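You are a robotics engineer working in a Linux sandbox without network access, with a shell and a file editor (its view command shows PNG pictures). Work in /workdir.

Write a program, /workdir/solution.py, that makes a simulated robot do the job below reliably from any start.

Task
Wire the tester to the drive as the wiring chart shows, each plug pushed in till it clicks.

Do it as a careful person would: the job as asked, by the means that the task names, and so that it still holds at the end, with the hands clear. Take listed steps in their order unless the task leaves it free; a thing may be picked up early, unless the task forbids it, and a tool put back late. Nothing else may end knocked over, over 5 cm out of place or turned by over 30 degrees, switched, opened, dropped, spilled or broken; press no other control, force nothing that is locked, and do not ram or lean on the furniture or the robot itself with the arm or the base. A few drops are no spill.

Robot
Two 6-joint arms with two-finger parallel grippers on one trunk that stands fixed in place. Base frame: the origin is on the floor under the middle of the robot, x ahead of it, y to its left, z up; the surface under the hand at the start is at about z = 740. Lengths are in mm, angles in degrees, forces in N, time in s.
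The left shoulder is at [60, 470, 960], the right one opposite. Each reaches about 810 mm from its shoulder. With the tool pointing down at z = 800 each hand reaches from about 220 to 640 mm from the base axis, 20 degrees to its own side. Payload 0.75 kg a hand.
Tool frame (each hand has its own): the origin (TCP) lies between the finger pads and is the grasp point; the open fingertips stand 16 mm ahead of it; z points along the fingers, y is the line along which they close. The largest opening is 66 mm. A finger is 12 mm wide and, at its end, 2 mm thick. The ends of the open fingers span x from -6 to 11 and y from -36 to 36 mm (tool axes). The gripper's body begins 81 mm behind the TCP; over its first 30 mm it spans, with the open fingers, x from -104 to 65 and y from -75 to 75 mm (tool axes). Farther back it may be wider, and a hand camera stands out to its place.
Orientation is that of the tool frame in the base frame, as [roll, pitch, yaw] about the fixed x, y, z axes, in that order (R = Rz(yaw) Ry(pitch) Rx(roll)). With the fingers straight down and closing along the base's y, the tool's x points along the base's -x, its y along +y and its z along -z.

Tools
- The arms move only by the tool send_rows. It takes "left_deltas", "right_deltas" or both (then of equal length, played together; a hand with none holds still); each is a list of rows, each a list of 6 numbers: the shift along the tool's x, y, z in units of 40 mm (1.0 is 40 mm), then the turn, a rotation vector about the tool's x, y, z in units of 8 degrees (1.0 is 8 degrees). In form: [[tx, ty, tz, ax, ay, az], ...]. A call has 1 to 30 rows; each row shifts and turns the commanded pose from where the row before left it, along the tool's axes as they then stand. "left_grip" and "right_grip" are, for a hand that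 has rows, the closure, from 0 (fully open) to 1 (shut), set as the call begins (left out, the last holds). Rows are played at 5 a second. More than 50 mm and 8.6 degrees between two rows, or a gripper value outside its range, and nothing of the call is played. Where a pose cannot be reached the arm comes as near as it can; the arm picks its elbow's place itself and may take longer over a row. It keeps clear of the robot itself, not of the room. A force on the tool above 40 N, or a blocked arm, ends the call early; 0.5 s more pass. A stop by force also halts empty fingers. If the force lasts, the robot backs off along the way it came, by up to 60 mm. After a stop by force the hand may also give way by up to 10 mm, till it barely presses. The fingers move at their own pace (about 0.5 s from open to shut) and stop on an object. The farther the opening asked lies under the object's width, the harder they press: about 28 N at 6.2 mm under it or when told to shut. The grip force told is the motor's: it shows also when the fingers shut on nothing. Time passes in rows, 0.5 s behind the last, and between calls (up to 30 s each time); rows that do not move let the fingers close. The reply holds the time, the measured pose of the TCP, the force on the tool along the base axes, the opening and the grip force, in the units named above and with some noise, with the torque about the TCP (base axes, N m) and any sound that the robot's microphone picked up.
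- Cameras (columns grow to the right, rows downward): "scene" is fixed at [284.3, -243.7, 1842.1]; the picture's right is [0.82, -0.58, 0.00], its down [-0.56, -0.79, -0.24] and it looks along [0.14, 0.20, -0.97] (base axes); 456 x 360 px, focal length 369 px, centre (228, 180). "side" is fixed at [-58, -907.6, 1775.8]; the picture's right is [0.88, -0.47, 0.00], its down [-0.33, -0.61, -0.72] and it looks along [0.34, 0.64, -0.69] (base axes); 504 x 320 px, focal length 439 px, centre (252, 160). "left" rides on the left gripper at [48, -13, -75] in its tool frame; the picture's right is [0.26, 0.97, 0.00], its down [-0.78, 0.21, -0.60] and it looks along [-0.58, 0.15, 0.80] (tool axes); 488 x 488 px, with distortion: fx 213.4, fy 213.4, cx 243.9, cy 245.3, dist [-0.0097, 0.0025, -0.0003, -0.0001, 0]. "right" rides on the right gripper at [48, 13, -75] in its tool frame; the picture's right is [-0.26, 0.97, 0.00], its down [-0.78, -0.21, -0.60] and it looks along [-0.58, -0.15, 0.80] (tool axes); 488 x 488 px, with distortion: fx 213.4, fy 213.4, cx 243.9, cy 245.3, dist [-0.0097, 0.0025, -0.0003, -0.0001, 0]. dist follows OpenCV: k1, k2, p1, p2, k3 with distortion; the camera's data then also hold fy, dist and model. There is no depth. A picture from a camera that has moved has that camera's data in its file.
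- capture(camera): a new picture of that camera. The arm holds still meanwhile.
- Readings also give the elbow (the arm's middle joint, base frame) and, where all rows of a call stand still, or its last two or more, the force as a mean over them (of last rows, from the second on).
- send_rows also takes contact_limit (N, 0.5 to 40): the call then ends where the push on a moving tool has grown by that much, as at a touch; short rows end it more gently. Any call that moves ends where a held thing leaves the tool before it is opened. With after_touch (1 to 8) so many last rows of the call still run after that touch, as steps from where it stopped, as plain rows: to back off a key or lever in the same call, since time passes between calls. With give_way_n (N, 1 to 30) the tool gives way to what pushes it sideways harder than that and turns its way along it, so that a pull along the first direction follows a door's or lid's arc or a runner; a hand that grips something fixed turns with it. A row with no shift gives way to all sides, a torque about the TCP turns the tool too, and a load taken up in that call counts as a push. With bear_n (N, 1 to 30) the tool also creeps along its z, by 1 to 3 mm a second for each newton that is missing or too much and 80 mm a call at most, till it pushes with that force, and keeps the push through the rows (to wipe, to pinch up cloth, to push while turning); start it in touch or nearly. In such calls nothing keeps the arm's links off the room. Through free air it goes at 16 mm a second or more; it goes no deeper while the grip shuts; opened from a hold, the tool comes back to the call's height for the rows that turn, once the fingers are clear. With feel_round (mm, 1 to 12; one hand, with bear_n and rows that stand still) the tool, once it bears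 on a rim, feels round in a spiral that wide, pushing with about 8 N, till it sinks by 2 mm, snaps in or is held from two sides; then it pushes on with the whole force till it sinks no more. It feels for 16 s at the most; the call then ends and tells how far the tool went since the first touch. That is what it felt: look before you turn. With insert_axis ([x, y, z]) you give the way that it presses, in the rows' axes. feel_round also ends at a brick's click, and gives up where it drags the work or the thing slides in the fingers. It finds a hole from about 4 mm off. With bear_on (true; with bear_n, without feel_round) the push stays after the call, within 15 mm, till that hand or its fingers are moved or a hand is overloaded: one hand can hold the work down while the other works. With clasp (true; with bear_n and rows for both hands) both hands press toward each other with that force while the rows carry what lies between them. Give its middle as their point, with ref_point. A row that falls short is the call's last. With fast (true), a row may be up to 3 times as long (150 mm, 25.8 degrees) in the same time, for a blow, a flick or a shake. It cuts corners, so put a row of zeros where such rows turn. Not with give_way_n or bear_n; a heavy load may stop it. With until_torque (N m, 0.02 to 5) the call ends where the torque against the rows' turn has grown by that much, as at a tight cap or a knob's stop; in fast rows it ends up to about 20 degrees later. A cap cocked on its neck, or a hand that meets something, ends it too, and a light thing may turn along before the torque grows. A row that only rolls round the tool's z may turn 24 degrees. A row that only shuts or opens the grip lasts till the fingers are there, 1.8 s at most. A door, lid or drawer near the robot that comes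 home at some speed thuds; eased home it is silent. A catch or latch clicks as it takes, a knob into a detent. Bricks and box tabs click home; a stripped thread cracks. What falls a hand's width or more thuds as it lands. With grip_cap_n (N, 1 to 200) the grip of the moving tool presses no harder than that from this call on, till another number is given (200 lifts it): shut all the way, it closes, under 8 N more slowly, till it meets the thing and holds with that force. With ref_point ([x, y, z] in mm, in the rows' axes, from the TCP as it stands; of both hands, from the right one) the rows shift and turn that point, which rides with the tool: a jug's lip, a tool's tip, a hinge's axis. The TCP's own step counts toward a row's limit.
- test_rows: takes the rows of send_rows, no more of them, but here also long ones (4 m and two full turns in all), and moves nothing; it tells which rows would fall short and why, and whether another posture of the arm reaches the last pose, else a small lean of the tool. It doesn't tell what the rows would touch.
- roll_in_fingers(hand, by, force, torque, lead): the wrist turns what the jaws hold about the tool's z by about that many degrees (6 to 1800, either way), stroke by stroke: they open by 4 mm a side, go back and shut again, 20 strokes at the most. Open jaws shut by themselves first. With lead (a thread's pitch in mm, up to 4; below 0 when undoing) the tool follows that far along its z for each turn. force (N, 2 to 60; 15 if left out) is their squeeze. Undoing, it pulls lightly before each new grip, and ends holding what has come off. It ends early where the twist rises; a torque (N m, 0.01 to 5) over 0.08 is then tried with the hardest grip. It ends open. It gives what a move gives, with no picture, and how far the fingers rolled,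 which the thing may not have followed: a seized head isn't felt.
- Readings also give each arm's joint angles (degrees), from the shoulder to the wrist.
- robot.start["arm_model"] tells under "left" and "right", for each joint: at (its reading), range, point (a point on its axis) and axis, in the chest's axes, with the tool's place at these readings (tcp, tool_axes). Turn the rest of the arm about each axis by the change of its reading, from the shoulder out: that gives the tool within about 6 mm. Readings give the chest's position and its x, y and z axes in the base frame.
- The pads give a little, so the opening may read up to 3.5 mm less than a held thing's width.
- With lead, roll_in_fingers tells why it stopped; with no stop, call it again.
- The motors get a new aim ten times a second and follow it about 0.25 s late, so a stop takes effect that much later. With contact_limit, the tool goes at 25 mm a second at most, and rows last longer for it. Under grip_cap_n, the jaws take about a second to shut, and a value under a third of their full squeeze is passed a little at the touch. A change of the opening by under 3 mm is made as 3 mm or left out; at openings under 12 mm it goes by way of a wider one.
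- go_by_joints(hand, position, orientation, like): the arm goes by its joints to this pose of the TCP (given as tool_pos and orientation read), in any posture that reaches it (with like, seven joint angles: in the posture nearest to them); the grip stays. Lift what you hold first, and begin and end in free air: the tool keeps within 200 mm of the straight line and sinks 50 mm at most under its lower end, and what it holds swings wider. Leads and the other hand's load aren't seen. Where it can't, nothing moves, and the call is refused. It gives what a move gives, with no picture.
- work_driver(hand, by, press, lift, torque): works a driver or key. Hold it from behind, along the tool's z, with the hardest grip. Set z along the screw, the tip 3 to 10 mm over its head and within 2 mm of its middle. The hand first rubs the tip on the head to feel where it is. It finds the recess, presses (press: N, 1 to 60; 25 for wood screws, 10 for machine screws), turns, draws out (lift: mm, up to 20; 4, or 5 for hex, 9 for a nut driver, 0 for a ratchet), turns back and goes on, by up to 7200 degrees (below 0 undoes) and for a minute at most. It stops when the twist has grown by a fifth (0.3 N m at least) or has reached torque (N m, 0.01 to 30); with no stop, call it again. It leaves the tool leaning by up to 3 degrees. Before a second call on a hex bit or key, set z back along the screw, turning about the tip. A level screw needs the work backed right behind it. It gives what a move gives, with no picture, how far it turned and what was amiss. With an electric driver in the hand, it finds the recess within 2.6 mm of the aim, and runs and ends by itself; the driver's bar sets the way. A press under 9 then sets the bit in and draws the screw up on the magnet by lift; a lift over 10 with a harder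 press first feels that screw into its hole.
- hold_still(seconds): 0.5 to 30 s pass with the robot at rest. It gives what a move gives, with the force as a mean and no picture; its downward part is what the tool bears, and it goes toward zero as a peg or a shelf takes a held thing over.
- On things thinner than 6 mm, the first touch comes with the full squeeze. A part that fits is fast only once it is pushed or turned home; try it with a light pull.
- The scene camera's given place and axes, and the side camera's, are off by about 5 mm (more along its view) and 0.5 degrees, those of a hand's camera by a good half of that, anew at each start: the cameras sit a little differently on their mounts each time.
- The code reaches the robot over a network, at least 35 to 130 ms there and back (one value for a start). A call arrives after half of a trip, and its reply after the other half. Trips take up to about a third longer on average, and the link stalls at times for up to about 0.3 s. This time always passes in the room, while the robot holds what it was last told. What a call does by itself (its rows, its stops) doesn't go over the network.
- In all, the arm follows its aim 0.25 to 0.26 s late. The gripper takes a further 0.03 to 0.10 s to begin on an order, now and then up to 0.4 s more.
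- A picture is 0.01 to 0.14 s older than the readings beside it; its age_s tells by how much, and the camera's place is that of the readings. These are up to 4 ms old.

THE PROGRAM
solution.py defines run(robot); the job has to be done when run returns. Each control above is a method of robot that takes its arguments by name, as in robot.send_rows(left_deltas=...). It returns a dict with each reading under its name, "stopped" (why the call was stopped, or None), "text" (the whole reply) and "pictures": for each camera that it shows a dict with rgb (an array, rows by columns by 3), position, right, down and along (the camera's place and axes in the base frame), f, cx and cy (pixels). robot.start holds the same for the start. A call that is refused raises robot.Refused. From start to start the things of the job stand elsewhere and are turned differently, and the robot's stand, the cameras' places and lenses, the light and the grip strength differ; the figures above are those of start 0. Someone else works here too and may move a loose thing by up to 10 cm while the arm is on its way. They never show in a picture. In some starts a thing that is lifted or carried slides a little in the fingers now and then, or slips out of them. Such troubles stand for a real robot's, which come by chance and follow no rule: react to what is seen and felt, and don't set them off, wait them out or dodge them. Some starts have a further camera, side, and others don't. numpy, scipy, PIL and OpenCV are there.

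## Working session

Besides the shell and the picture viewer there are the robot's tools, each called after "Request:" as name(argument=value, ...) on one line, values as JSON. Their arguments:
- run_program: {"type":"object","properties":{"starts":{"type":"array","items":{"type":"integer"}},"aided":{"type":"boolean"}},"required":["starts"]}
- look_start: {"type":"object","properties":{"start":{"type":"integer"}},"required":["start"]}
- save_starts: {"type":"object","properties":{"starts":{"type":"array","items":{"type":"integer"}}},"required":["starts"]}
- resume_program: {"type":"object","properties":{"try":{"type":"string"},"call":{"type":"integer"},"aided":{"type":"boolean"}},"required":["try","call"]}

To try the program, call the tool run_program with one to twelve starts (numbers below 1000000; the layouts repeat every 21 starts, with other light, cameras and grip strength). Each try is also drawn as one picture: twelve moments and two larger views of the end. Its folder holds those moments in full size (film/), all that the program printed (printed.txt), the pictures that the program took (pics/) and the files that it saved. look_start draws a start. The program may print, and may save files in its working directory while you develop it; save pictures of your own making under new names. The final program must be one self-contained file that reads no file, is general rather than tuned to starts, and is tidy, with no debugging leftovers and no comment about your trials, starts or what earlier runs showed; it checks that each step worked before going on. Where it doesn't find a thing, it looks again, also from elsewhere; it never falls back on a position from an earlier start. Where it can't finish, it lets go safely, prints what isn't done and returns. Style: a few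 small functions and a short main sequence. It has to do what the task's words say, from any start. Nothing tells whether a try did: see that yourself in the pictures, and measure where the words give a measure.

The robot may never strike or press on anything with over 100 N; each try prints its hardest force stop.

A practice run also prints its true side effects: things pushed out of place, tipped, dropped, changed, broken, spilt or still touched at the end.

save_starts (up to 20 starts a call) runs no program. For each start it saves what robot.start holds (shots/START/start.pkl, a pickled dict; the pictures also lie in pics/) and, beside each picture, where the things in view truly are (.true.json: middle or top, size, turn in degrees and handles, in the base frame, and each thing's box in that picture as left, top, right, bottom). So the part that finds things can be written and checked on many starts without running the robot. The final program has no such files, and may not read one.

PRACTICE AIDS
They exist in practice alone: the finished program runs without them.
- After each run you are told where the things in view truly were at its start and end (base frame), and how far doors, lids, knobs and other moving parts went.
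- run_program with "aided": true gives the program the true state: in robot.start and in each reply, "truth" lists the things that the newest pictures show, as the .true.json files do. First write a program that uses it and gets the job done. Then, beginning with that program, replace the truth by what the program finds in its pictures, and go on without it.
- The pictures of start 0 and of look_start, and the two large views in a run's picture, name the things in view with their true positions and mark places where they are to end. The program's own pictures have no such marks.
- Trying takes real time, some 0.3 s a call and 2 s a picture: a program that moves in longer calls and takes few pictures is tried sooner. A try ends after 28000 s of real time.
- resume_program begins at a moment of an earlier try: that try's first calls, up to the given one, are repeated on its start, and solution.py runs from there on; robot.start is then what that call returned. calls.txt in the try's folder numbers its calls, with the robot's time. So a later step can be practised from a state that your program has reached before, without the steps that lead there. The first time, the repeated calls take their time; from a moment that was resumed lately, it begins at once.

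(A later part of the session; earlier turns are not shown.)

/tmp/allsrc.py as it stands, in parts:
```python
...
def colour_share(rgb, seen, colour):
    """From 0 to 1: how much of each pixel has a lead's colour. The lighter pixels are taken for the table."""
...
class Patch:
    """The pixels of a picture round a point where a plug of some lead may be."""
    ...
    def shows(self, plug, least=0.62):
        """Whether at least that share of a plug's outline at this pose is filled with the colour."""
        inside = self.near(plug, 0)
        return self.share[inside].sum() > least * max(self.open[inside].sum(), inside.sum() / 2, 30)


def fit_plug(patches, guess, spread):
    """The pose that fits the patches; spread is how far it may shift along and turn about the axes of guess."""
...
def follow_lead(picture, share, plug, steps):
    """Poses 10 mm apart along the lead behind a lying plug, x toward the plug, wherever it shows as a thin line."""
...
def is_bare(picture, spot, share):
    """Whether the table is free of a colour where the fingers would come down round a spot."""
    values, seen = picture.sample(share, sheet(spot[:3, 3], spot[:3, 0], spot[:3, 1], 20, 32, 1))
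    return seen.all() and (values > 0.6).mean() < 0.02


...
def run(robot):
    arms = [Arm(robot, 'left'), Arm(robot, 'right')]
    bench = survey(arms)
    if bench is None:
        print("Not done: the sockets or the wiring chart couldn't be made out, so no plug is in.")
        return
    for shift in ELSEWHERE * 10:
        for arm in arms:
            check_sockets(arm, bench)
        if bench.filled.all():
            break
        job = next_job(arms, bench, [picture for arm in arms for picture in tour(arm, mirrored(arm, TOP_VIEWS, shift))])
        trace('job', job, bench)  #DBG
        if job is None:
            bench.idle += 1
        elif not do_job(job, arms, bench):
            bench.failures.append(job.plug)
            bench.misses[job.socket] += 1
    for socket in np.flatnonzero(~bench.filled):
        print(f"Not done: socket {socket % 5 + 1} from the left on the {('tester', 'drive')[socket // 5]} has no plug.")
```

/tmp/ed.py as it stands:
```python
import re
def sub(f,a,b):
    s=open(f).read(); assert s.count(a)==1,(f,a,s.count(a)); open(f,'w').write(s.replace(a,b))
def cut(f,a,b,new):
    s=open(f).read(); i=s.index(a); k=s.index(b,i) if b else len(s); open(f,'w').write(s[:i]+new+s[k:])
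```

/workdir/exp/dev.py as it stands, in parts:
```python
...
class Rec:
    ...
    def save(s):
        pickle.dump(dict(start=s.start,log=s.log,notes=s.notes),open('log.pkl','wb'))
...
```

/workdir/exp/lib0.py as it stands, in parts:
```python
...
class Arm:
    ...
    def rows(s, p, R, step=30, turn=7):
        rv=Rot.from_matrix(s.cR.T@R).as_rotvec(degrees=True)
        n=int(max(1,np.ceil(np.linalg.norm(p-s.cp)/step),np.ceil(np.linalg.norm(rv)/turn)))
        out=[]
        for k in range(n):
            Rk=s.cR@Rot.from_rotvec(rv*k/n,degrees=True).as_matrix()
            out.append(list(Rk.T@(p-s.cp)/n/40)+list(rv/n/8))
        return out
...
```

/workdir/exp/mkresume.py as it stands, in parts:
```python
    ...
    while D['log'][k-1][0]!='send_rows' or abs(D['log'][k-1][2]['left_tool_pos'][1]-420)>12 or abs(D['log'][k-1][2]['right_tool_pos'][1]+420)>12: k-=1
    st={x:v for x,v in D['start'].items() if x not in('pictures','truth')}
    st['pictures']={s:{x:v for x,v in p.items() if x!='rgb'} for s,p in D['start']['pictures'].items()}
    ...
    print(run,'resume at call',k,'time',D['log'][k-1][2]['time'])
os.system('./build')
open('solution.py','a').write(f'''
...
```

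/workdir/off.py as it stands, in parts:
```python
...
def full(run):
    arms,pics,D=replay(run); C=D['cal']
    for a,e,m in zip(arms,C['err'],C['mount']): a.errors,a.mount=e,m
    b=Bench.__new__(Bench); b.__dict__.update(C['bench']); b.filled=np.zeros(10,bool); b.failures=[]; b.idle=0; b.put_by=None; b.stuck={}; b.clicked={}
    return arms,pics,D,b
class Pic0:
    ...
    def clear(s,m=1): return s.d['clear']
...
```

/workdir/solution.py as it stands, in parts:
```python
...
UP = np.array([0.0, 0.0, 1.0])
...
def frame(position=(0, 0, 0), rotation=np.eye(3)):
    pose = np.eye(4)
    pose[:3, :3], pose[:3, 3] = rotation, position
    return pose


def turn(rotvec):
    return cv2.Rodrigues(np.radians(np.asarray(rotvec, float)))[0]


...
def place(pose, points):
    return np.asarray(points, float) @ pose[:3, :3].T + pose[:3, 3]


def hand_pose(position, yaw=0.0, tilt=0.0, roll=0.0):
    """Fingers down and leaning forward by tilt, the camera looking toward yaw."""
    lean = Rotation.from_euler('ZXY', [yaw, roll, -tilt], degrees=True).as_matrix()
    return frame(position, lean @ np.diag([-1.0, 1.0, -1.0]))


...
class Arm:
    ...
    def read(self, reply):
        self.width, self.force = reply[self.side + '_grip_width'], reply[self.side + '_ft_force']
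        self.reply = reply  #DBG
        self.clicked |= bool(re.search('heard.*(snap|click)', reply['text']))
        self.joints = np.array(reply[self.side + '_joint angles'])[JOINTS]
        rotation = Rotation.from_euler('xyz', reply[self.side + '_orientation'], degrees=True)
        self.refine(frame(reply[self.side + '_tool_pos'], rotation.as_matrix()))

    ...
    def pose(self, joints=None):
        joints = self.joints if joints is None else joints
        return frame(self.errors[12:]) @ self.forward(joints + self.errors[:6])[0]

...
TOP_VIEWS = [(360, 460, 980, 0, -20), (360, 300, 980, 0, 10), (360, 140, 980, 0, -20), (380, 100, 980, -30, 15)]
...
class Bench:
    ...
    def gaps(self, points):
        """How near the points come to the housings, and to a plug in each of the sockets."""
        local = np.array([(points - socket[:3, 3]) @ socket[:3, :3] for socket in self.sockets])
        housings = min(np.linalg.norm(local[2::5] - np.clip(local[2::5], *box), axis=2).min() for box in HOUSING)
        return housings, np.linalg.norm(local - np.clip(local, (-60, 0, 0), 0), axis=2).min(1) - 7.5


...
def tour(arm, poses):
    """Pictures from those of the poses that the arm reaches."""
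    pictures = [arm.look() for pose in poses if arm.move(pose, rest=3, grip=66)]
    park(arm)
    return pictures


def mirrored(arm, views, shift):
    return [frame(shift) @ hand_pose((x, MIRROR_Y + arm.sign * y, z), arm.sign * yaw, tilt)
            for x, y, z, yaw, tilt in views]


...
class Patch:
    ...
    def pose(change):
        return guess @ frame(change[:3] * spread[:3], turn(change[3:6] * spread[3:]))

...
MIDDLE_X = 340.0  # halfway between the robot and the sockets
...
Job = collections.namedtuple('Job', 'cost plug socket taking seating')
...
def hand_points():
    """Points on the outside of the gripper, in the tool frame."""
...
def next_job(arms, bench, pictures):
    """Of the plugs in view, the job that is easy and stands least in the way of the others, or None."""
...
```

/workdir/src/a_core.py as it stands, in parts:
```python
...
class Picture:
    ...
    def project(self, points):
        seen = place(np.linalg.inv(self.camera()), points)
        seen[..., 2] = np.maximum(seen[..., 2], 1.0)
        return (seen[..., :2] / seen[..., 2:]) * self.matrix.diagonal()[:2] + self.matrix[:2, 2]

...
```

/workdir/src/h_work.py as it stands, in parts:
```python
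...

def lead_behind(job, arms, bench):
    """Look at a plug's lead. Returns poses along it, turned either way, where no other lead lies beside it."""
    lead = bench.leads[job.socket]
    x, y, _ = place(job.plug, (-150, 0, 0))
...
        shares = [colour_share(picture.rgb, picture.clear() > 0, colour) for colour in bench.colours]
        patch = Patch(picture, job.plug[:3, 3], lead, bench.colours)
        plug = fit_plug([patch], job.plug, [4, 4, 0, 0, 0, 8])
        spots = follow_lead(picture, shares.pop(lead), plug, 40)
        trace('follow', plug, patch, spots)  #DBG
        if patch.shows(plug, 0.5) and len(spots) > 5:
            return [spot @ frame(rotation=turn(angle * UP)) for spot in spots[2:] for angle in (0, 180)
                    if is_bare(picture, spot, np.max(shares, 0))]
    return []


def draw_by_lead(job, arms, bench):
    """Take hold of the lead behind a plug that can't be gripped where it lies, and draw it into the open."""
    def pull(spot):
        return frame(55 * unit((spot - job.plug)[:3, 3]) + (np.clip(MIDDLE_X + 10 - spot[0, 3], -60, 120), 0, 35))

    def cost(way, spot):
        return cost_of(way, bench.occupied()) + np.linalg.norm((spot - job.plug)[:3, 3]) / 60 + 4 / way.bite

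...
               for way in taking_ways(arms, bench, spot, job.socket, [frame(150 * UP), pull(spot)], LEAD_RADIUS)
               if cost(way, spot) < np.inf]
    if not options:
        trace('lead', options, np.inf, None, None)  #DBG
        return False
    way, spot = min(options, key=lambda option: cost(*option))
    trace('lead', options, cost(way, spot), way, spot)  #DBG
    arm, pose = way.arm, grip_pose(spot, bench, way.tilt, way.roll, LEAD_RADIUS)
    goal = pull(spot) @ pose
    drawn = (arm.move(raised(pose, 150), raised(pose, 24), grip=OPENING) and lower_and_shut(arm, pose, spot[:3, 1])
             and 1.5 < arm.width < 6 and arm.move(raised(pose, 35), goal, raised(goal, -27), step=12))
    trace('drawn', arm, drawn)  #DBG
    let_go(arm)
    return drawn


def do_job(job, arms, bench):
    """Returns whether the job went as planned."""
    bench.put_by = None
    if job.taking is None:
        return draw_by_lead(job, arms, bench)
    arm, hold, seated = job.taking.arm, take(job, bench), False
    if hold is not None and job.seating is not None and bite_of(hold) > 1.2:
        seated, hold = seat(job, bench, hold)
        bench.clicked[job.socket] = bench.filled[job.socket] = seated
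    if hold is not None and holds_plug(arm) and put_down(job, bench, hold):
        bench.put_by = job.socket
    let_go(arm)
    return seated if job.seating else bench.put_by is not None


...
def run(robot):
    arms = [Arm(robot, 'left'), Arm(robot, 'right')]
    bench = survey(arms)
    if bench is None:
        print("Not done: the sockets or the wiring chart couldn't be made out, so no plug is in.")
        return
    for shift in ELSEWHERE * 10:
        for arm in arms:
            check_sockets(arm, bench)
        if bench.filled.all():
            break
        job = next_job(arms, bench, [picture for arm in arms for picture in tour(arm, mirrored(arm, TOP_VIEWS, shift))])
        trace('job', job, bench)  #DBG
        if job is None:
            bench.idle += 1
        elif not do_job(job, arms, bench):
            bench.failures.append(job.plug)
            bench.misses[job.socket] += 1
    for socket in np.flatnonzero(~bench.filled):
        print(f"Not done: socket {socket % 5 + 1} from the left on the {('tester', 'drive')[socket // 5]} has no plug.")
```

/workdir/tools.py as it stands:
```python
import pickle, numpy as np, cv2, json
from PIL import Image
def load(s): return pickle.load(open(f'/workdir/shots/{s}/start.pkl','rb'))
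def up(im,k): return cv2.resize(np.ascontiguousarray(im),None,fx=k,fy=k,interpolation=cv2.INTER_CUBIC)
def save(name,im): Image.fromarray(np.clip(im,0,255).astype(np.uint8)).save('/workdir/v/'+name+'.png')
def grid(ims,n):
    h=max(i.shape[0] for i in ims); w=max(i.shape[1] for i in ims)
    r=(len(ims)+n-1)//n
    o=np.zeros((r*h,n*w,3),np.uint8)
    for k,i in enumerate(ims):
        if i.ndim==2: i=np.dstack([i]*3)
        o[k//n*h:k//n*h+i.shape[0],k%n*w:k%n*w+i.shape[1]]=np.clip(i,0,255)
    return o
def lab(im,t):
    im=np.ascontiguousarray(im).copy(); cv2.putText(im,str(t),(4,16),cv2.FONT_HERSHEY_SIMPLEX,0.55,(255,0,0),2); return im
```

```bash
cd /workdir && cat > /tmp/e.py <<'E'
exec(open('/tmp/ed.py').read())
f='src/h_work.py'
sub(f,'''    for picture in tour(arms[int(y < 0)], [hand_pose(((x + MIDDLE_X) / 2 + 30, y, bench.table + 190), 0, -15)]):
''','''    arm = arms[int(y < 0)]
    view = hand_pose(((x + MIDDLE_X) / 2 + 30, arm.sign * max(abs(y), 110), bench.table + 190), 0, -15)
    for picture in tour(arm, [view]):
''')
E
python3 /tmp/e.py && ./py exp/mkresume.py 031_start85:722 && sed -i 's/^    for shift in ELSEWHERE \* 10:/    for shift in ELSEWHERE * 2:/' solution.py
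```

```text
1300 solution.py
031_start85 resume at call 698 time 1373.7
```

Request:
resume_program(try="031_start85", call=698, aided=true)

```text
start 85: the program ran to its end; ended at 1881 s after 272 calls; force stops 0; side effects: none; picture: runs/033_start85/film.png
truly, at the start (base frame, mm): black lead middle [225.0, -228.0, 743.0]; black plug middle [208.0, 79.0, 747.0], turned -176.0 degrees; black plug middle [242.0, -535.0, 747.0], turned -176.0 degrees; purple lead middle [339.0, -109.0, 743.0]; purple plug middle [366.0, 197.0, 747.0], turned 177.0 degrees; purple plug middle [316.0, -416.0, 747.0], turned -5.0 degrees; orange lead middle [373.0, -279.0, 744.0]; orange plug middle [470.0, 3.0, 752.0], turned 136.0 degrees; orange plug middle [355.0, -584.0, 747.0], turned 0.0 degrees; yellow lead middle [402.0, -249.0, 743.0]; yellow plug middle [410.0, 59.0, 747.0], turned 179.0 degrees; yellow plug middle [395.0, -556.0, 747.0], turned -2.0 degrees; green lead middle [471.0, -114.0, 743.0]; green plug middle [471.0, 193.0, 747.0], turned -179.0 degrees; green plug middle [471.0, -422.0, 747.0], turned -1.0 degrees
truly, at the end (base frame, mm): black lead middle [341.0, -187.0, 765.0]; black plug middle [477.0, -30.0, 785.0], turned -89.0 degrees; black plug middle [477.0, -286.0, 785.0], turned -90.0 degrees; purple lead middle [332.0, -213.0, 756.0]; purple plug middle [477.0, -115.0, 784.0], turned -87.0 degrees; purple plug middle [477.0, -370.0, 785.0], turned 95.0 degrees; orange lead middle [404.0, -157.0, 770.0]; orange plug middle [476.0, 54.0, 785.0], turned -87.0 degrees; orange plug middle [477.0, -328.0, 785.0], turned 96.0 degrees; yellow lead middle [360.0, -283.0, 757.0]; yellow plug middle [477.0, -72.0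, 785.0], turned 90.0 degrees; yellow plug middle [477.0, -454.0, 785.0], turned 66.0 degrees; green lead middle [364.0, -190.0, 757.0]; green plug middle [477.0, 12.0, 786.0], turned -100.0 degrees; green plug middle [477.0, -412.0, 785.0], turned 91.0 degrees
filled 10 jobs 5 pushes 1 ok 1 events 0 real 1688
```

```bash
cd /workdir && cut -c1-200 runs/033_start85/trace.txt; grep -E "turned|plug" runs/030_start202/printed.txt | head -3 | cut -c1-300; tail -3 runs/030_start202/calls.txt | cut -c1-200; grep -c capture runs/030_start202/calls.txt
```

```text
JOB call 24 yellow s3 cost 6.4 ('right', 13, -24) ('right', 13, 0) at [412.9  48.3 747.3] [94.2 -0. ] loose 1
  hover [-2.1 -0.6  0. ] h7.4 [94.6 -0. ] 0.90 true-est [0.5 2.9 0.7] tilt 90
  hover [-1.1  0.2 -1. ] h6.4 [94.9 -0.5] 0.93 true-est [-0.5  2.1  1.8] tilt 90
  short [ 3.3  1.2 14.8] F10
  short [ 2.9 -0.5 11.7] F11
  grip w 3.2 22.8 hold [-1.6 18.9 13.6] y17.2 err [13.9 -2.  10.8]
JOB call 66 yellow s3 cost 22.1 ('right', 0, -36) None at [416.3  49.  747.3] [89.3 -0. ] loose 1
  hover [-2.   1.6  0. ] h7.4 [88.3 -0. ] 0.96 true-est [0.6 3.  0.7] tilt 91
  hover [-1.6  1.7 -0.3] h7.1 [88.4  0.4] 0.92 true-est [1.2 2.8 1.1] tilt 91
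  grip w 12.0 23.1 hold [ 0.8 15.   0.1] y2.4 err [1.3 0.8 2.2]
JOB call 102 yellow s3 cost 25.0 None None at [418.8  50.8 747.3] [88.2 -0. ] loose 1
  follow [418.9  49.9 747.3] 0.92 True 34
  lead 248 6.761441821768969 ('right', 0) [410.3 -71.2 742.4]
  drawn True 3.6
no job [1 1 1 0 1 1 1 1 1 1]
no job [1 1 1 0 1 1 1 1 1 1]
no job [1 1 1 0 1 1 1 1 1 1]
JOB call 210 yellow s3 cost 25.0 None None at [ 179.1 -848.4  747.3] [-179.6   -0. ] loose 1
  follow [ 176.2 -848.   747.3] 0.00 False 0
  lead 0 inf None None
JOB call 237 yellow s3 cost 2.9 ('right', 20, -12) ('right', 20, 0) at [393.4 -14.9 747.3] [72.8 -0. ] loose 1
  hover [-0.3  3.2  0. ] h7.4 [74.7 -0. ] 0.75 true-est [1.  2.3 0.7] tilt 90
  hover [ 0.6  4.1 -1.2] h6.2 [75.4  0.9] 0.65 true-est [0.1 1.5 2. ] tilt 90
  short [-0.4  2.5  3.2] F10
  grip w 13.6 23.0 hold [-0.1 13.8 20.3] y-2.1 err [-2.1  0.3 -0.2]
  sight hold [-0.3  0.1  0.1] y0.2 0.86 mouth [ 0.   0.1 -0. ] true-est [0.3 0.4 1.4] tilt 91
  touch [-5.3  1.3  0.4] [-2.1  0.2 -0.4] [ 0.9  0.2 -0.6]
   push True 4:2.7 6:5.1 8:5.8 10:6.3 12:6.9 14:11.2 [11.2  0.  -0.4] [-24.3  -7.5   0.1]
Not done: socket 3 from the left on the tester has no plug.
1502 2686.6 s capture
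1503 2689.2 s send_rows
1504 2692.1 s send_rows
503
```

View /workdir/runs/030_start202/film.png

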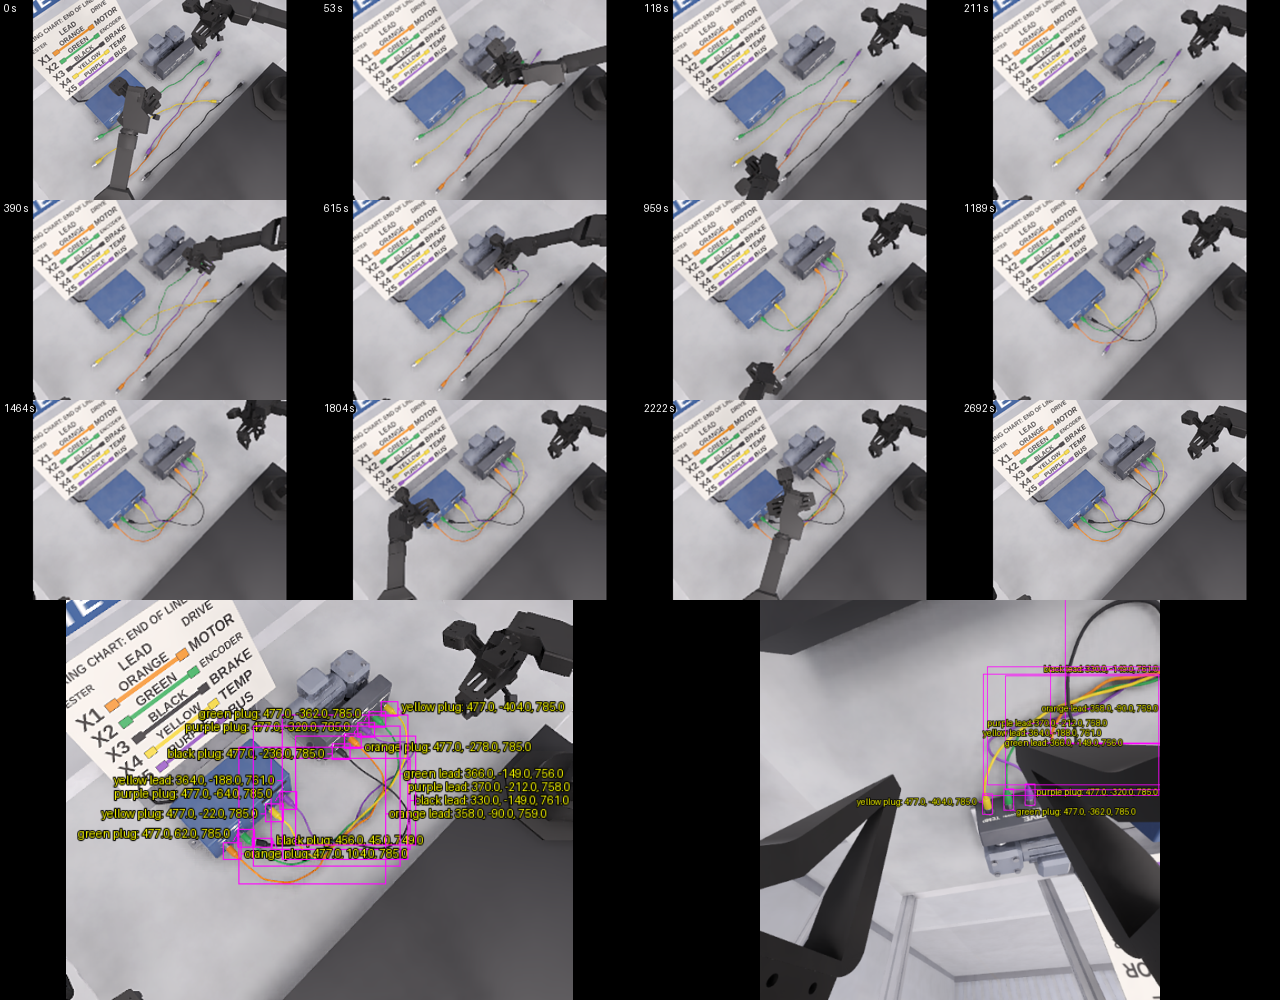

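```bash
cd /workdir && cat > /tmp/a.py <<'E'
from off import *
arms,pics,D,b=full('033_start85')
a=arms[1]; prev=None
for i in list(range(26,44)):
    name,k,r=D['log'][i]
    if name=='capture': continue
    a.read(r); rows=np.array(k.get('right_deltas',[[0]*6]))
    P=a.pose(); pts=place(P,hand_points())
    print(i,len(rows),'cmd',(P[:3,:3]@rows[:,:3].sum(0)*40).round(0),'pos',P[:3,3].round(1),'F',np.array(r['right_ft_force']).round(0),a.width,'gap %.0f'%b.gaps(pts)[0],b.gaps(pts)[1][:5].round(0))
E
./py /tmp/a.py | cut -c1-200
cat > /tmp/a.py <<'E'
import pickle,base64,os,numpy as np
D=pickle.load(open('runs/031_start202/log.pkl','rb'))
st={x:v for x,v in D['start'].items() if x not in('pictures','truth')}
st['pictures']={s:{x:v for x,v in p.items() if x!='rgb'} for s,p in D['start']['pictures'].items()}
f=np.ones(10,bool); f[2]=False
S={0:dict(start=st,cal=D['cal'],filled=f)}
src=open('exp/mkresume.py').read(); exec(src[src.index("os.system"):])
E
./py /tmp/a.py && sed -i 's/^    for shift in ELSEWHERE \* 10:/    for shift in ELSEWHERE * 2:/' solution.py; grep -n -E "^(7[0-9][0-9]|8[0-3][0-9]) " runs/030_start202/calls.txt | awk '{printf "%s:%s ", $1, substr($4,1,1)}' | sed 's/[0-9]*:\([0-9]*\):/\1/g' | cut -c1-900;  grep -E "^(780|800|830) " runs/030_start202/calls.txt
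```

```text
26 8 cmd [ 64.   4. -39.] pos [408.8  43.5 785.1] F [2. 2. 3.] 23.6 gap 58 [ 2. 15. 52. 68. 95.]
28 3 cmd [ -7.   5. -15.] pos [409.5  44.6 774.4] F [ -5. -12.   9.] 24.0 gap 51 [ 3. 12. 48. 59. 89.]
29 3 cmd [-3.  0. -5.] pos [409.7  45.9 773.7] F [-0. -2. 10.] 24.0 gap 50 [ 3. 12. 47. 59. 89.]
30 2 cmd [-1.  1. 14.] pos [407.6  44.5 773.2] F [ 9. 10.  1.] 24.0 gap 51 [ 5. 12. 48. 59. 89.]
31 3 cmd [-4.  1. -3.] pos [406.5  43.5 772.1] F [8. 9. 2.] 24.0 gap 52 [ 6. 11. 47. 58. 88.]
32 3 cmd [ -6.  -2. -18.] pos [406.3  43.9 770.6] F [ 2. -1. 11.] 24.0 gap 51 [ 6. 11. 46. 57. 87.]
33 2 cmd [ 2.  7. 23.] pos [395.1  48.2 770. ] F [ 5.  7. -2.] 24.0 gap 59 [16. 21. 50. 63. 94.]
34 3 cmd [ 17. -11. -14.] pos [399.2  48.1 766.9] F [ -8. -12.   7.] 23.6 gap 54 [12. 17. 45. 60. 92.]
35 3 cmd [11. -3. -5.] pos [411.3  45.3 762.4] F [-6. -8.  7.] 24.0 gap 43 [ 2.  7. 37. 51. 84.]
36 3 cmd [-6. -2. -8.] pos [413.4  42.9 759.7] F [2. 4. 8.] 23.2 gap 40 [ 0.  3. 33. 46. 79.]
37 4 cmd [0. 0. 0.] pos [420.3  42.6 769.7] F [-3. -6. 12.] 3.2 gap 40 [-5.  6. 40. 50. 81.]
38 4 cmd [0. 0. 0.] pos [417.5  44.4 770. ] F [ 1.  3. -1.] 23.6 gap 42 [-5.  8. 41. 52. 84.]
39 8 cmd [-8. -2. 99.] pos [400.3  29.2 833. ] F [ 3.  4. -5.] 24.0 gap 75 [ 41.  37.  63.  99. 120.]
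40 3 cmd [-29.  -1.  71.] pos [368.9  31.3 902.1] F [ 4.  7. -3.] 24.0 gap 121 [113. 112. 125. 148. 178.]
41 17 cmd [-335. -235.  137.] pos [ 300.2 -422.5 1001.3] F [ 2.  2. -2.] 66.0 gap 244 [501. 469. 438. 406. 373.]
42 1 cmd [0. 0. 0.] pos [ 300.4 -422.5 1001.7] F [ 1.  1. -2.] 66.0 gap 244 [502. 470. 439. 406. 373.]
1300 solution.py
700s 701s 702s 703c 704s 705s 706c 707s 708s 709c 710s 711c 712s 713c 714s 715c 716s 717s 718c 719s 720c 721s 722c 723s 724c 725s 726s 727s 728c 729s 730s 731c 732s 733s 734c 735s 736c 737s 738c 739s 740c 741s 742s 743c 744s 745c 746s 747c 748s 749c 750s 751s 752s 753c 754s 755s 756c 757s 758s 759c 760s 761c 762s 763c 764s 765c 766s 767s 768c 769s 770c 771s 772c 773s 774c 775s 776s 777s 778c 779s 780s 781c 782s 783s 784c 785s 786c 787s 788c 789s 790s 791c 792s 793c 794s 795c 796s 797c 798s 799s 800s 801c 802s 803s 804c 805s 806s 807c 808s 809c 810s 811c 812s 813c 814s 815s 816c 817s 818c 819s 820c 821s 822c 823s 824s 825s 826c 827s 828s 829c 830s 831s 832c 833s 834c 835s 836c 837s 838c 839s 
780 1405.6 s send_rows
800 1438.6 s send_rows
830 1489.9 s send_rows
```

Request:
resume_program(try="030_start202", call=726, aided=true)

```text
start 202: the program ran to its end; ended at 1698 s after 216 calls; force stops 0; side effects: none; picture: runs/034_start202/film.png
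truly, at the start (base frame, mm): black lead middle [223.0, -153.0, 743.0]; black plug middle [231.0, 155.0, 747.0], turned 180.0 degrees; black plug middle [215.0, -460.0, 747.0], turned 179.0 degrees; purple lead middle [353.0, -217.0, 743.0]; purple plug middle [296.0, 85.0, 747.0], turned -163.0 degrees; purple plug middle [404.0, -521.0, 747.0], turned 10.0 degrees; orange lead middle [303.0, -43.0, 743.0]; orange plug middle [273.0, 263.0, 747.0], turned -174.0 degrees; orange plug middle [333.0, -349.0, 747.0], turned 5.0 degrees; yellow lead middle [376.0, -38.0, 744.0]; yellow plug middle [419.0, 263.0, 747.0], turned 176.0 degrees; yellow plug middle [246.0, -304.0, 747.0], turned -49.0 degrees; green lead middle [460.0, -116.0, 743.0]; green plug middle [496.0, 188.0, 747.0], turned 166.0 degrees; green plug middle [426.0, -421.0, 747.0], turned -8.0 degrees
truly, at the end (base frame, mm): black lead middle [327.0, -146.0, 761.0]; black plug middle [454.0, 44.0, 749.0], turned -57.0 degrees; black plug middle [477.0, -236.0, 785.0], turned -89.0 degrees; purple lead middle [370.0, -212.0, 758.0]; purple plug middle [477.0, -64.0, 785.0], turned -68.0 degrees; purple plug middle [477.0, -320.0, 785.0], turned 85.0 degrees; orange lead middle [358.0, -89.0, 758.0]; orange plug middle [477.0, 104.0, 785.0], turned -101.0 degrees; orange plug middle [477.0, -278.0, 785.0], turned 93.0 degrees; yellow lead middle [364.0, -188.0, 761.0]; yellow plug middle [477.0, -22.0, 785.0], turned -89.0 degrees; yellow plug middle [477.0, -404.0, 785.0], turned -90.0 degrees; green lead middle [366.0, -149.0, 756.0]; green plug middle [477.0, 62.0, 785.0], turned 89.0 degrees; green plug middle [477.0, -362.0, 785.0], turned 96.0 degrees
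Not done: socket 3 from the left on the tester has no plug.
filled 9 jobs 8 pushes 0 ok 0 events 0 real 1532
```

```bash
cd /workdir && cut -c1-160 runs/034_start202/trace.txt; rm -f v/a.png; cat > /tmp/a.py <<'E'
import pickle,re,numpy as np,cv2,glob
from PIL import Image
D=pickle.load(open('runs/034_start202/log.pkl','rb'))
f=[n[0] for n in D['notes'] if n[1]=='lead']
caps=[i for i,l in enumerate(D['log']) if l[0]=='capture']
i=max(c for c in caps if c<f[0]); name,k,r=D['log'][i]
out=[r['pictures'][k['camera']]['rgb']]
import json
P=sorted(glob.glob('runs/030_start202/pics/*_left.png'),key=lambda p:int(p.split('/')[-1].split('_')[0]))
T={int(l.split()[0]):float(l.split()[1]) for l in open('runs/030_start202/calls.txt') if l[0].isdigit()}
print(T[560],T[600],T[640],[p.split('/')[-1][:3] for p in P if 560<int(p.split('/')[-1].split('_')[0])<720])
Image.fromarray(cv2.resize(out[0],None,fx=2,fy=2,interpolation=cv2.INTER_CUBIC)).save('v/a.png')
E
./py /tmp/a.py
```

```text
JOB call 24 black s2 cost 25.0 None None at [452.4  43.2 752.3] [29.5 -0. ] loose 1
  follow [452.4  43.2 752.3] 0.00 False 0
  lead 0 inf None None
JOB call 51 black s2 cost 25.0 None None at [453.   43.6 752.3] [32. -0.] loose 1
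  follow [453.   43.6 752.3] 0.00 False 0
  lead 0 inf None None
JOB call 76 black s2 cost 25.0 None None at [452.   43.4 752.3] [29.4 -0. ] loose 1
  follow [452.   43.4 752.3] 0.00 False 0
  lead 0 inf None None
JOB call 103 black s2 cost 0.0 None None at [452.4  43.1 752.3] [30.5 -0. ] loose 1
  follow [452.4  43.1 752.3] 0.00 False 0
  lead 0 inf None None
JOB call 130 black s2 cost 10.6 ('right', 13, -24) ('right', 13, 12) at [ 353.  -251.7  752.3] [-164.9   -0. ] loose 1
  hover [-3.4 -4.3  0. ] h7.4 [-138.   -0.] 0.31 true-est [130.   22.3  32.7] tilt 90
JOB call 161 black s2 cost 25.0 None None at [452.9  44.9 752.3] [25.9 -0. ] loose 1
  follow [452.9  44.9 752.3] 0.00 False 0
  lead 0 inf None None
JOB call 186 black s2 cost 25.0 None None at [451.7  43.  752.3] [28.6 -0. ] loose 1
  follow [451.7  43.  752.3] 0.00 False 0
  lead 0 inf None None
JOB call 213 black s2 cost 25.0 None None at [452.1  43.2 752.3] [29.9 -0. ] loose 1
  follow [452.1  43.2 752.3] 0.00 False 0
  lead 0 inf None None
1025.5 1097.2 1162.1 ['562', '571', '588', '594', '596', '598', '601', '613', '615', '623', '640', '646', '648', '650', '652', '705', '712', '714', '716']
```

View /workdir/v/a.png

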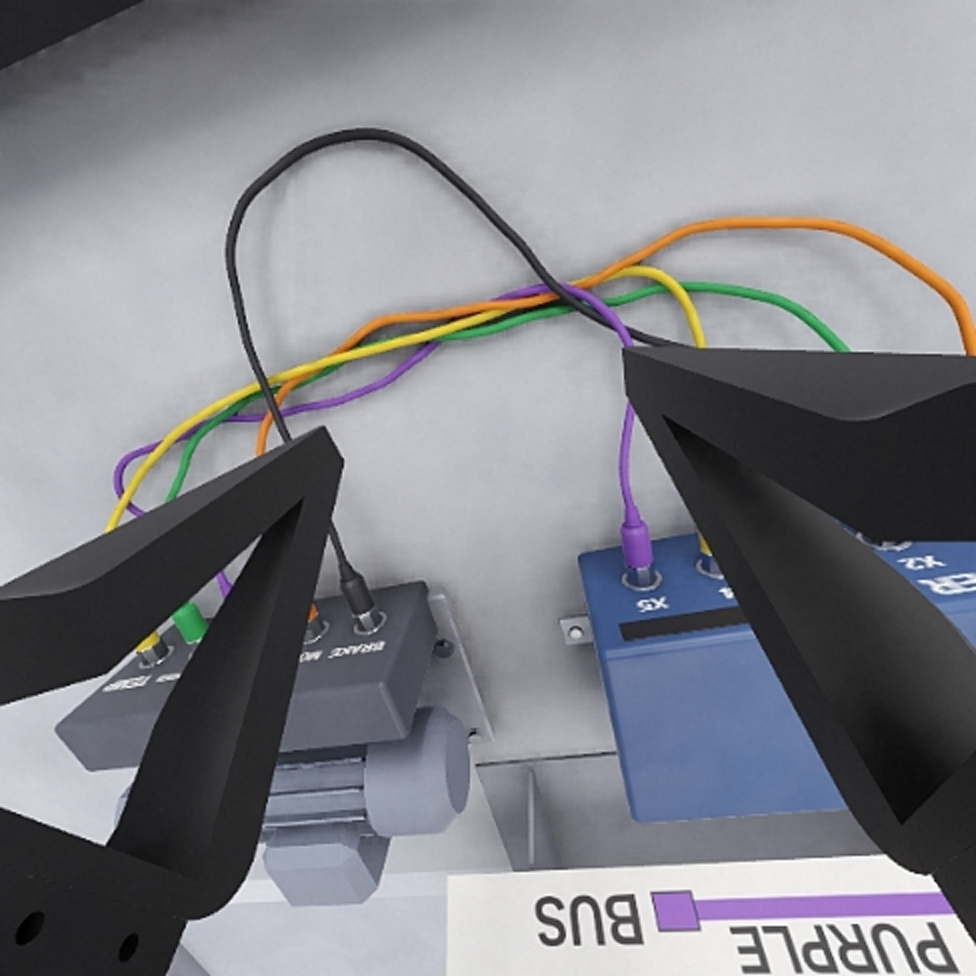

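```bash
cd /workdir && rm -f v/a.png; cat > /tmp/a.py <<'E'
from off import *
from PIL import Image
out=[]
for run,calls in (('034_start202',(24,51,76,103)),('033_start85',(24,102)),('031_start85',(760,891)),('029_start103',None),('027_start83',None),('028_start58',None)):
    arms,pics,D,b=full(run)
    jobs=[n for n in D['notes'] if n[1]=='job' and (n[0] in calls if calls else n[2][3] is None)]
    for n in jobs:
        plug0,sock=n[2][1],n[2][2]; lead=b.leads[sock]; b.filled=n[3]
        ps=[p for p in pics if p.call<n[0]][-8:]+[p for p in pics if p.call>=n[0]][:1]
        s=''
        for p in ps:
            shares=[colour_share(p.rgb,p.clear()>0,c) for c in b.colours]
            patch=Patch(p,plug0[:3,3],lead,b.colours)
            if len(patch.share)<30: s+=' -'; continue
            plug=fit_plug([patch],plug0,[4,4,0,0,0,8])
            spots=follow_lead(p,shares.pop(lead),plug,40)
            bare=[sp for sp in spots[2:] if is_bare(p,sp,np.max(shares,0))]
            s+=' %s%d/%d'%('' if patch.shows(plug,.5) else '!',len(spots),len(bare))
            if patch.shows(plug,.5) and len(out)<6 and len(spots)>3 and n[0] in(24,51,102):
                im=p.rgb.copy()
                for sp in spots: cv2.circle(im,tuple(p.project(sp[:3,3]).astype(int).tolist()),2,(255,0,0) if any(sp is x for x in bare) else (0,200,255),-1)
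                out.append(im)
        print(run,n[0],s)
out+=[out[0]*0]*(-len(out)%3)
Image.fromarray(np.vstack([np.hstack(out[i:i+3]) for i in range(0,len(out),3)])).save('v/a.png')
E
./py /tmp/a.py
```

```text
034_start202 24  - 8/3 3/0 20/5 - - - 14/0 -
034_start202 51  - 1/0 0/0 23/11 - - - 20/4 -
034_start202 76  0/0 !0/0 12/5 19/4 - - - !17/2 -
034_start202 103  - !8/2 5/2 38/16 - - - !0/0 -
033_start85 24  - 4/1 2/0 28/17 - - 0/0 30/16 4/0
033_start85 102  23/8 - 8/2 31/16 - - 0/0 36/18 34/15
031_start85 760  23/8 - 11/3 30/18 - - 0/0 34/16 24/0
031_start85 891  22/7 - 11/2 34/18 - - 0/0 31/17 23/0
029_start103 603  - - - - 0/0 - 31/19 - 22/16
029_start103 641  - - - - !0/0 - 25/18 - 39/23
027_start83 24  - - - - 12/0 - 39/36 - 37/33
028_start58 24  - - - - !0/0 - 25/13 - 25/12
```

View /workdir/v/a.png

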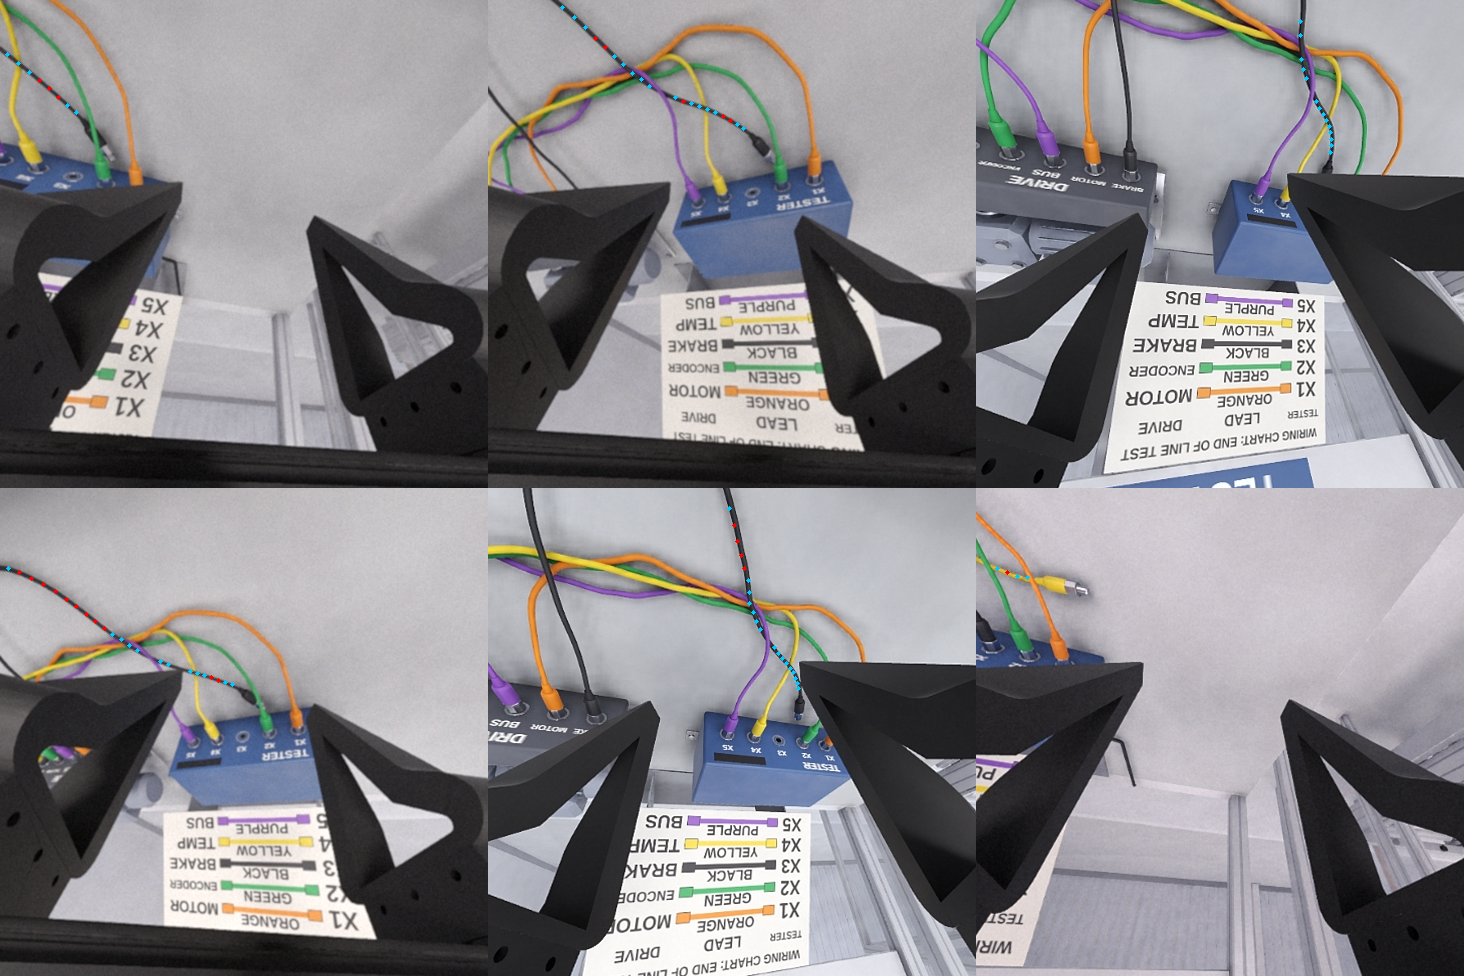

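```bash
cd /workdir && cat > /tmp/e.py <<'E'
exec(open('/tmp/ed.py').read())
f='src/h_work.py'
cut(f,'def lead_behind(','def draw_by_lead(','''def lead_behind(job, picture, bench):
    """Poses, turned either way, along a plug's lead where a picture shows no other lead beside it."""
    lead = bench.leads[job.socket]
    patch = Patch(picture, job.plug[:3, 3], lead, bench.colours)
    plug = fit_plug([patch], job.plug, [4, 4, 0, 0, 0, 8])
    shares = [colour_share(picture.rgb, picture.clear() > 0, colour) for colour in bench.colours]
    spots = follow_lead(picture, shares.pop(lead), plug, 40) if patch.shows(plug, 0.5) else []
    return [spot @ frame(rotation=turn(angle * UP)) for spot in spots[2:] for angle in (0, 180)
            if len(spots) > 5 and is_bare(picture, spot, np.max(shares, 0))]


''')
sub(f,'def draw_by_lead(job, arms, bench):','def draw_by_lead(job, arms, bench, pictures):')
sub(f,'''    options = [(way, spot) for spot in lead_behind(job, arms, bench)
''','''    options = [(way, spot) for spot in max((lead_behind(job, picture, bench) for picture in pictures), key=len)
''')
sub(f,'def do_job(job, arms, bench):','def do_job(job, arms, bench, pictures):')
sub(f,'return draw_by_lead(job, arms, bench)','return draw_by_lead(job, arms, bench, pictures)')
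sub(f,'''        job = next_job(arms, bench, [picture for arm in arms for picture in tour(arm, mirrored(arm, TOP_VIEWS, shift))])
''','''        pictures = [picture for arm in arms for picture in tour(arm, mirrored(arm, TOP_VIEWS, shift))]
        job = next_job(arms, bench, pictures)
''')
sub(f,'elif not do_job(job, arms, bench):','elif not do_job(job, arms, bench, pictures):')
E
python3 /tmp/e.py && cat > /tmp/a.py <<'E'
from off import *
for run in ('034_start202','029_start103'):
    arms,pics,D,b=full(run)
    for n in [n for n in D['notes'] if n[1]=='job'][:5]:
        job=Job(*n[2]); t=time.time()
        print(run,n[0],[len(lead_behind(job,p,b)) for p in [p for p in pics if p.call<n[0]][-8:]],'%.1f'%(time.time()-t))
E
./py /tmp/a.py; cat > exp/res202.py <<'E'
import pickle,base64,os,numpy as np
D=pickle.load(open('runs/031_start202/log.pkl','rb'))
st={x:v for x,v in D['start'].items() if x not in('pictures','truth')}
st['pictures']={s:{x:v for x,v in p.items() if x!='rgb'} for s,p in D['start']['pictures'].items()}
f=np.ones(10,bool); f[2]=False
S={0:dict(start=st,cal=D['cal'],filled=f)}
src=open('exp/mkresume.py').read(); exec(src[src.index("os.system"):])
E
./py exp/res202.py && sed -i 's/^    for shift in ELSEWHERE \* 10:/    for shift in ELSEWHERE * 2:/' solution.py
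```

```text
034_start202 24 [0, 6, 0, 10, 0, 0, 0, 0] 1.6
034_start202 51 [0, 0, 0, 22, 0, 0, 0, 8] 1.7
034_start202 76 [0, 0, 10, 8, 0, 0, 0, 0] 1.6
034_start202 103 [0, 0, 0, 32, 0, 0, 0, 0] 1.5
034_start202 130 [0, 0, 0, 0, 0, 0, 14, 0] 1.6
029_start103 106 [0, 26, 18, 52, 0, 0, 0, 0] 1.6
029_start103 156 [0, 0, 0, 0, 0, 0, 10, 38] 1.6
029_start103 206 [30, 0, 20, 32, 0, 0, 0, 0] 1.7
029_start103 258 [0, 0, 0, 0, 0, 0, 32, 36] 1.6
029_start103 311 [0, 4, 64, 0, 0, 0, 0, 56] 1.7
1294 solution.py
```

Request:
resume_program(try="030_start202", call=726, aided=true)

```text
start 202: the program ran to its end; ended at 1635 s after 187 calls; force stops 0; side effects: none; picture: runs/035_start202/film.png
truly, at the start (base frame, mm): black lead middle [223.0, -153.0, 743.0]; black plug middle [231.0, 155.0, 747.0], turned 180.0 degrees; black plug middle [215.0, -460.0, 747.0], turned 179.0 degrees; purple lead middle [353.0, -217.0, 743.0]; purple plug middle [296.0, 85.0, 747.0], turned -163.0 degrees; purple plug middle [404.0, -521.0, 747.0], turned 10.0 degrees; orange lead middle [303.0, -43.0, 743.0]; orange plug middle [273.0, 263.0, 747.0], turned -174.0 degrees; orange plug middle [333.0, -349.0, 747.0], turned 5.0 degrees; yellow lead middle [376.0, -38.0, 744.0]; yellow plug middle [419.0, 263.0, 747.0], turned 176.0 degrees; yellow plug middle [246.0, -304.0, 747.0], turned -49.0 degrees; green lead middle [460.0, -116.0, 743.0]; green plug middle [496.0, 188.0, 747.0], turned 166.0 degrees; green plug middle [426.0, -421.0, 747.0], turned -8.0 degrees
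truly, at the end (base frame, mm): black lead middle [337.0, -150.0, 765.0]; black plug middle [477.0, 20.0, 785.0], turned -92.0 degrees; black plug middle [477.0, -236.0, 785.0], turned -89.0 degrees; purple lead middle [367.0, -208.0, 757.0]; purple plug middle [477.0, -64.0, 784.0], turned -58.0 degrees; purple plug middle [477.0, -321.0, 785.0], turned 89.0 degrees; orange lead middle [356.0, -87.0, 758.0]; orange plug middle [477.0, 104.0, 785.0], turned -88.0 degrees; orange plug middle [477.0, -278.0, 785.0], turned 94.0 degrees; yellow lead middle [362.0, -188.0, 762.0]; yellow plug middle [477.0, -22.0, 785.0], turned -88.0 degrees; yellow plug middle [477.0, -404.0, 785.0], turned -90.0 degrees; green lead middle [364.0, -148.0, 757.0]; green plug middle [477.0, 62.0, 785.0], turned 89.0 degrees; green plug middle [477.0, -362.0, 785.0], turned 97.0 degrees
filled 10 jobs 4 pushes 2 ok 1 events 1 real 422
```

```bash
cd /workdir && cut -c1-170 runs/035_start202/trace.txt; rm -f v/a.png; cat > /tmp/a.py <<'E'
from PIL import Image
import cv2,numpy as np
ims=[]
for n in ('562','571','588','596','613','615','623','640'):
    im=np.array(Image.open(f'runs/030_start202/pics/{n}_left.png').convert('RGB'))[:400,44:444].copy(); cv2.putText(im,n,(4,16),0,0.55,(255,0,0),1); ims.append(im)
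Image.fromarray(np.vstack([np.hstack(ims[:4]),np.hstack(ims[4:])])).save('v/a.png')
E
./py /tmp/a.py; awk '$1>=556 && $1<=642 {printf "%s%s ", $1, substr($4,1,1)}' runs/030_start202/calls.txt
```

```text
JOB call 24 black s2 cost 25.0 None None at [452.1  43.2 752.3] [29. -0.] loose 1
  lead 66 4.369425127170359 ('right', 0) [377.5 -37.9 747.4]
  drawn False 0.0
JOB call 59 black s2 cost 25.0 None None at [456.6  40.4 752.3] [38. -0.] loose 1
  lead 47 5.758339848800825 ('right', 0) [ 311.2 -106.6  747.4]
  drawn True 1.8
JOB call 92 black s2 cost 4.5 ('left', 20, -12) ('left', 20, 0) at [429.9  27.7 752.3] [54. -0.] loose 1
  hover [0.7 1.4 0. ] h7.4 [52. -0.] 0.90 true-est [-4.8 -0.9 -0.3] tilt 76
  hover [-1.6  0.7  2.2] h9.6 [46.5  0.7] 0.75 true-est [-2.7  0.1 -2.5] tilt 76
  grip w 13.7 32.8 hold [ 0.7 14.3 20.1] y0.3 err [0.3 0.2 1.1]
  !! rise -8.0
  sight hold [-1.3  0.8  1.8] y0.8 0.92 mouth [ 0.  -0.1 -0.1] true-est [-3.1 -1.8 -1.5] tilt 78
  touch [-5.1 -0.4 -0.6] [-0.9 -0.3  0. ] [ 1.  -0.   0.8]
   push False 4:4.2 6:5.9 8:7.8 10:7.9 12:7.9 14:8.0 16:8.0 18:8.1 20:8.1 22:8.5 24:8.6 [ 8.6 -0.3  1.5] [-30.5  12.3   7.4]
JOB call 153 black s2 cost 1.8 ('left', 20, 0) ('left', 20, 0) at [323.5  93.9 752.3] [71.6 -0. ] loose 1
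  hover [ 2.3 -3.4  0. ] h7.4 [70.2 -0. ] 0.76 true-est [-3.9  4.1 -4.3] tilt 91
  hover [ 0.3 -0.8 -1.4] h6.0 [71.1 -0.2] 0.86 true-est [-1.9  1.5 -2.9] tilt 91
  grip w 13.7 33.2 hold [-0.2 11.  20. ] y-0.3 err [-0.3  0.  -0.4]
  sight hold [ 1.3 -0.4 -0.3] y-0.0 0.87 mouth [-0.   0.  -0.1] true-est [ 1.2 -1.2 -4.5] tilt 91
  touch [-3.4  0.  -0.4] [-1.3 -0.5  0.3] [-0.1 -0.6 -0.1]
   push True 4:3.9 6:4.2 8:4.9 10:5.4 12:5.7 14:9.8 [ 9.8 -0.5  0.4] [-24.9  11.3   2.9]
556s 557c 558s 559c 560s 561c 562s 563s 564c 565s 566c 567s 568s 569s 570s 571s 572s 573s 574c 575s 576s 577s 578s 579s 580s 581s 582s 583s 584s 585s 586s 587s 588s 589s 590c 591s 592s 593c 594s 595s 596c 597s 598c 599s 600c 601s 602c 603s 604s 605c 606s 607c 608s 609c 610s 611c 612s 613s 614c 615s 616c 617s 618s 619s 620s 621s 622s 623s 624c 625s 626s 627s 628s 629s 630s 631s 632s 633s 634s 635s 636c 637s 638s 639s 640s 641s 642s 
```

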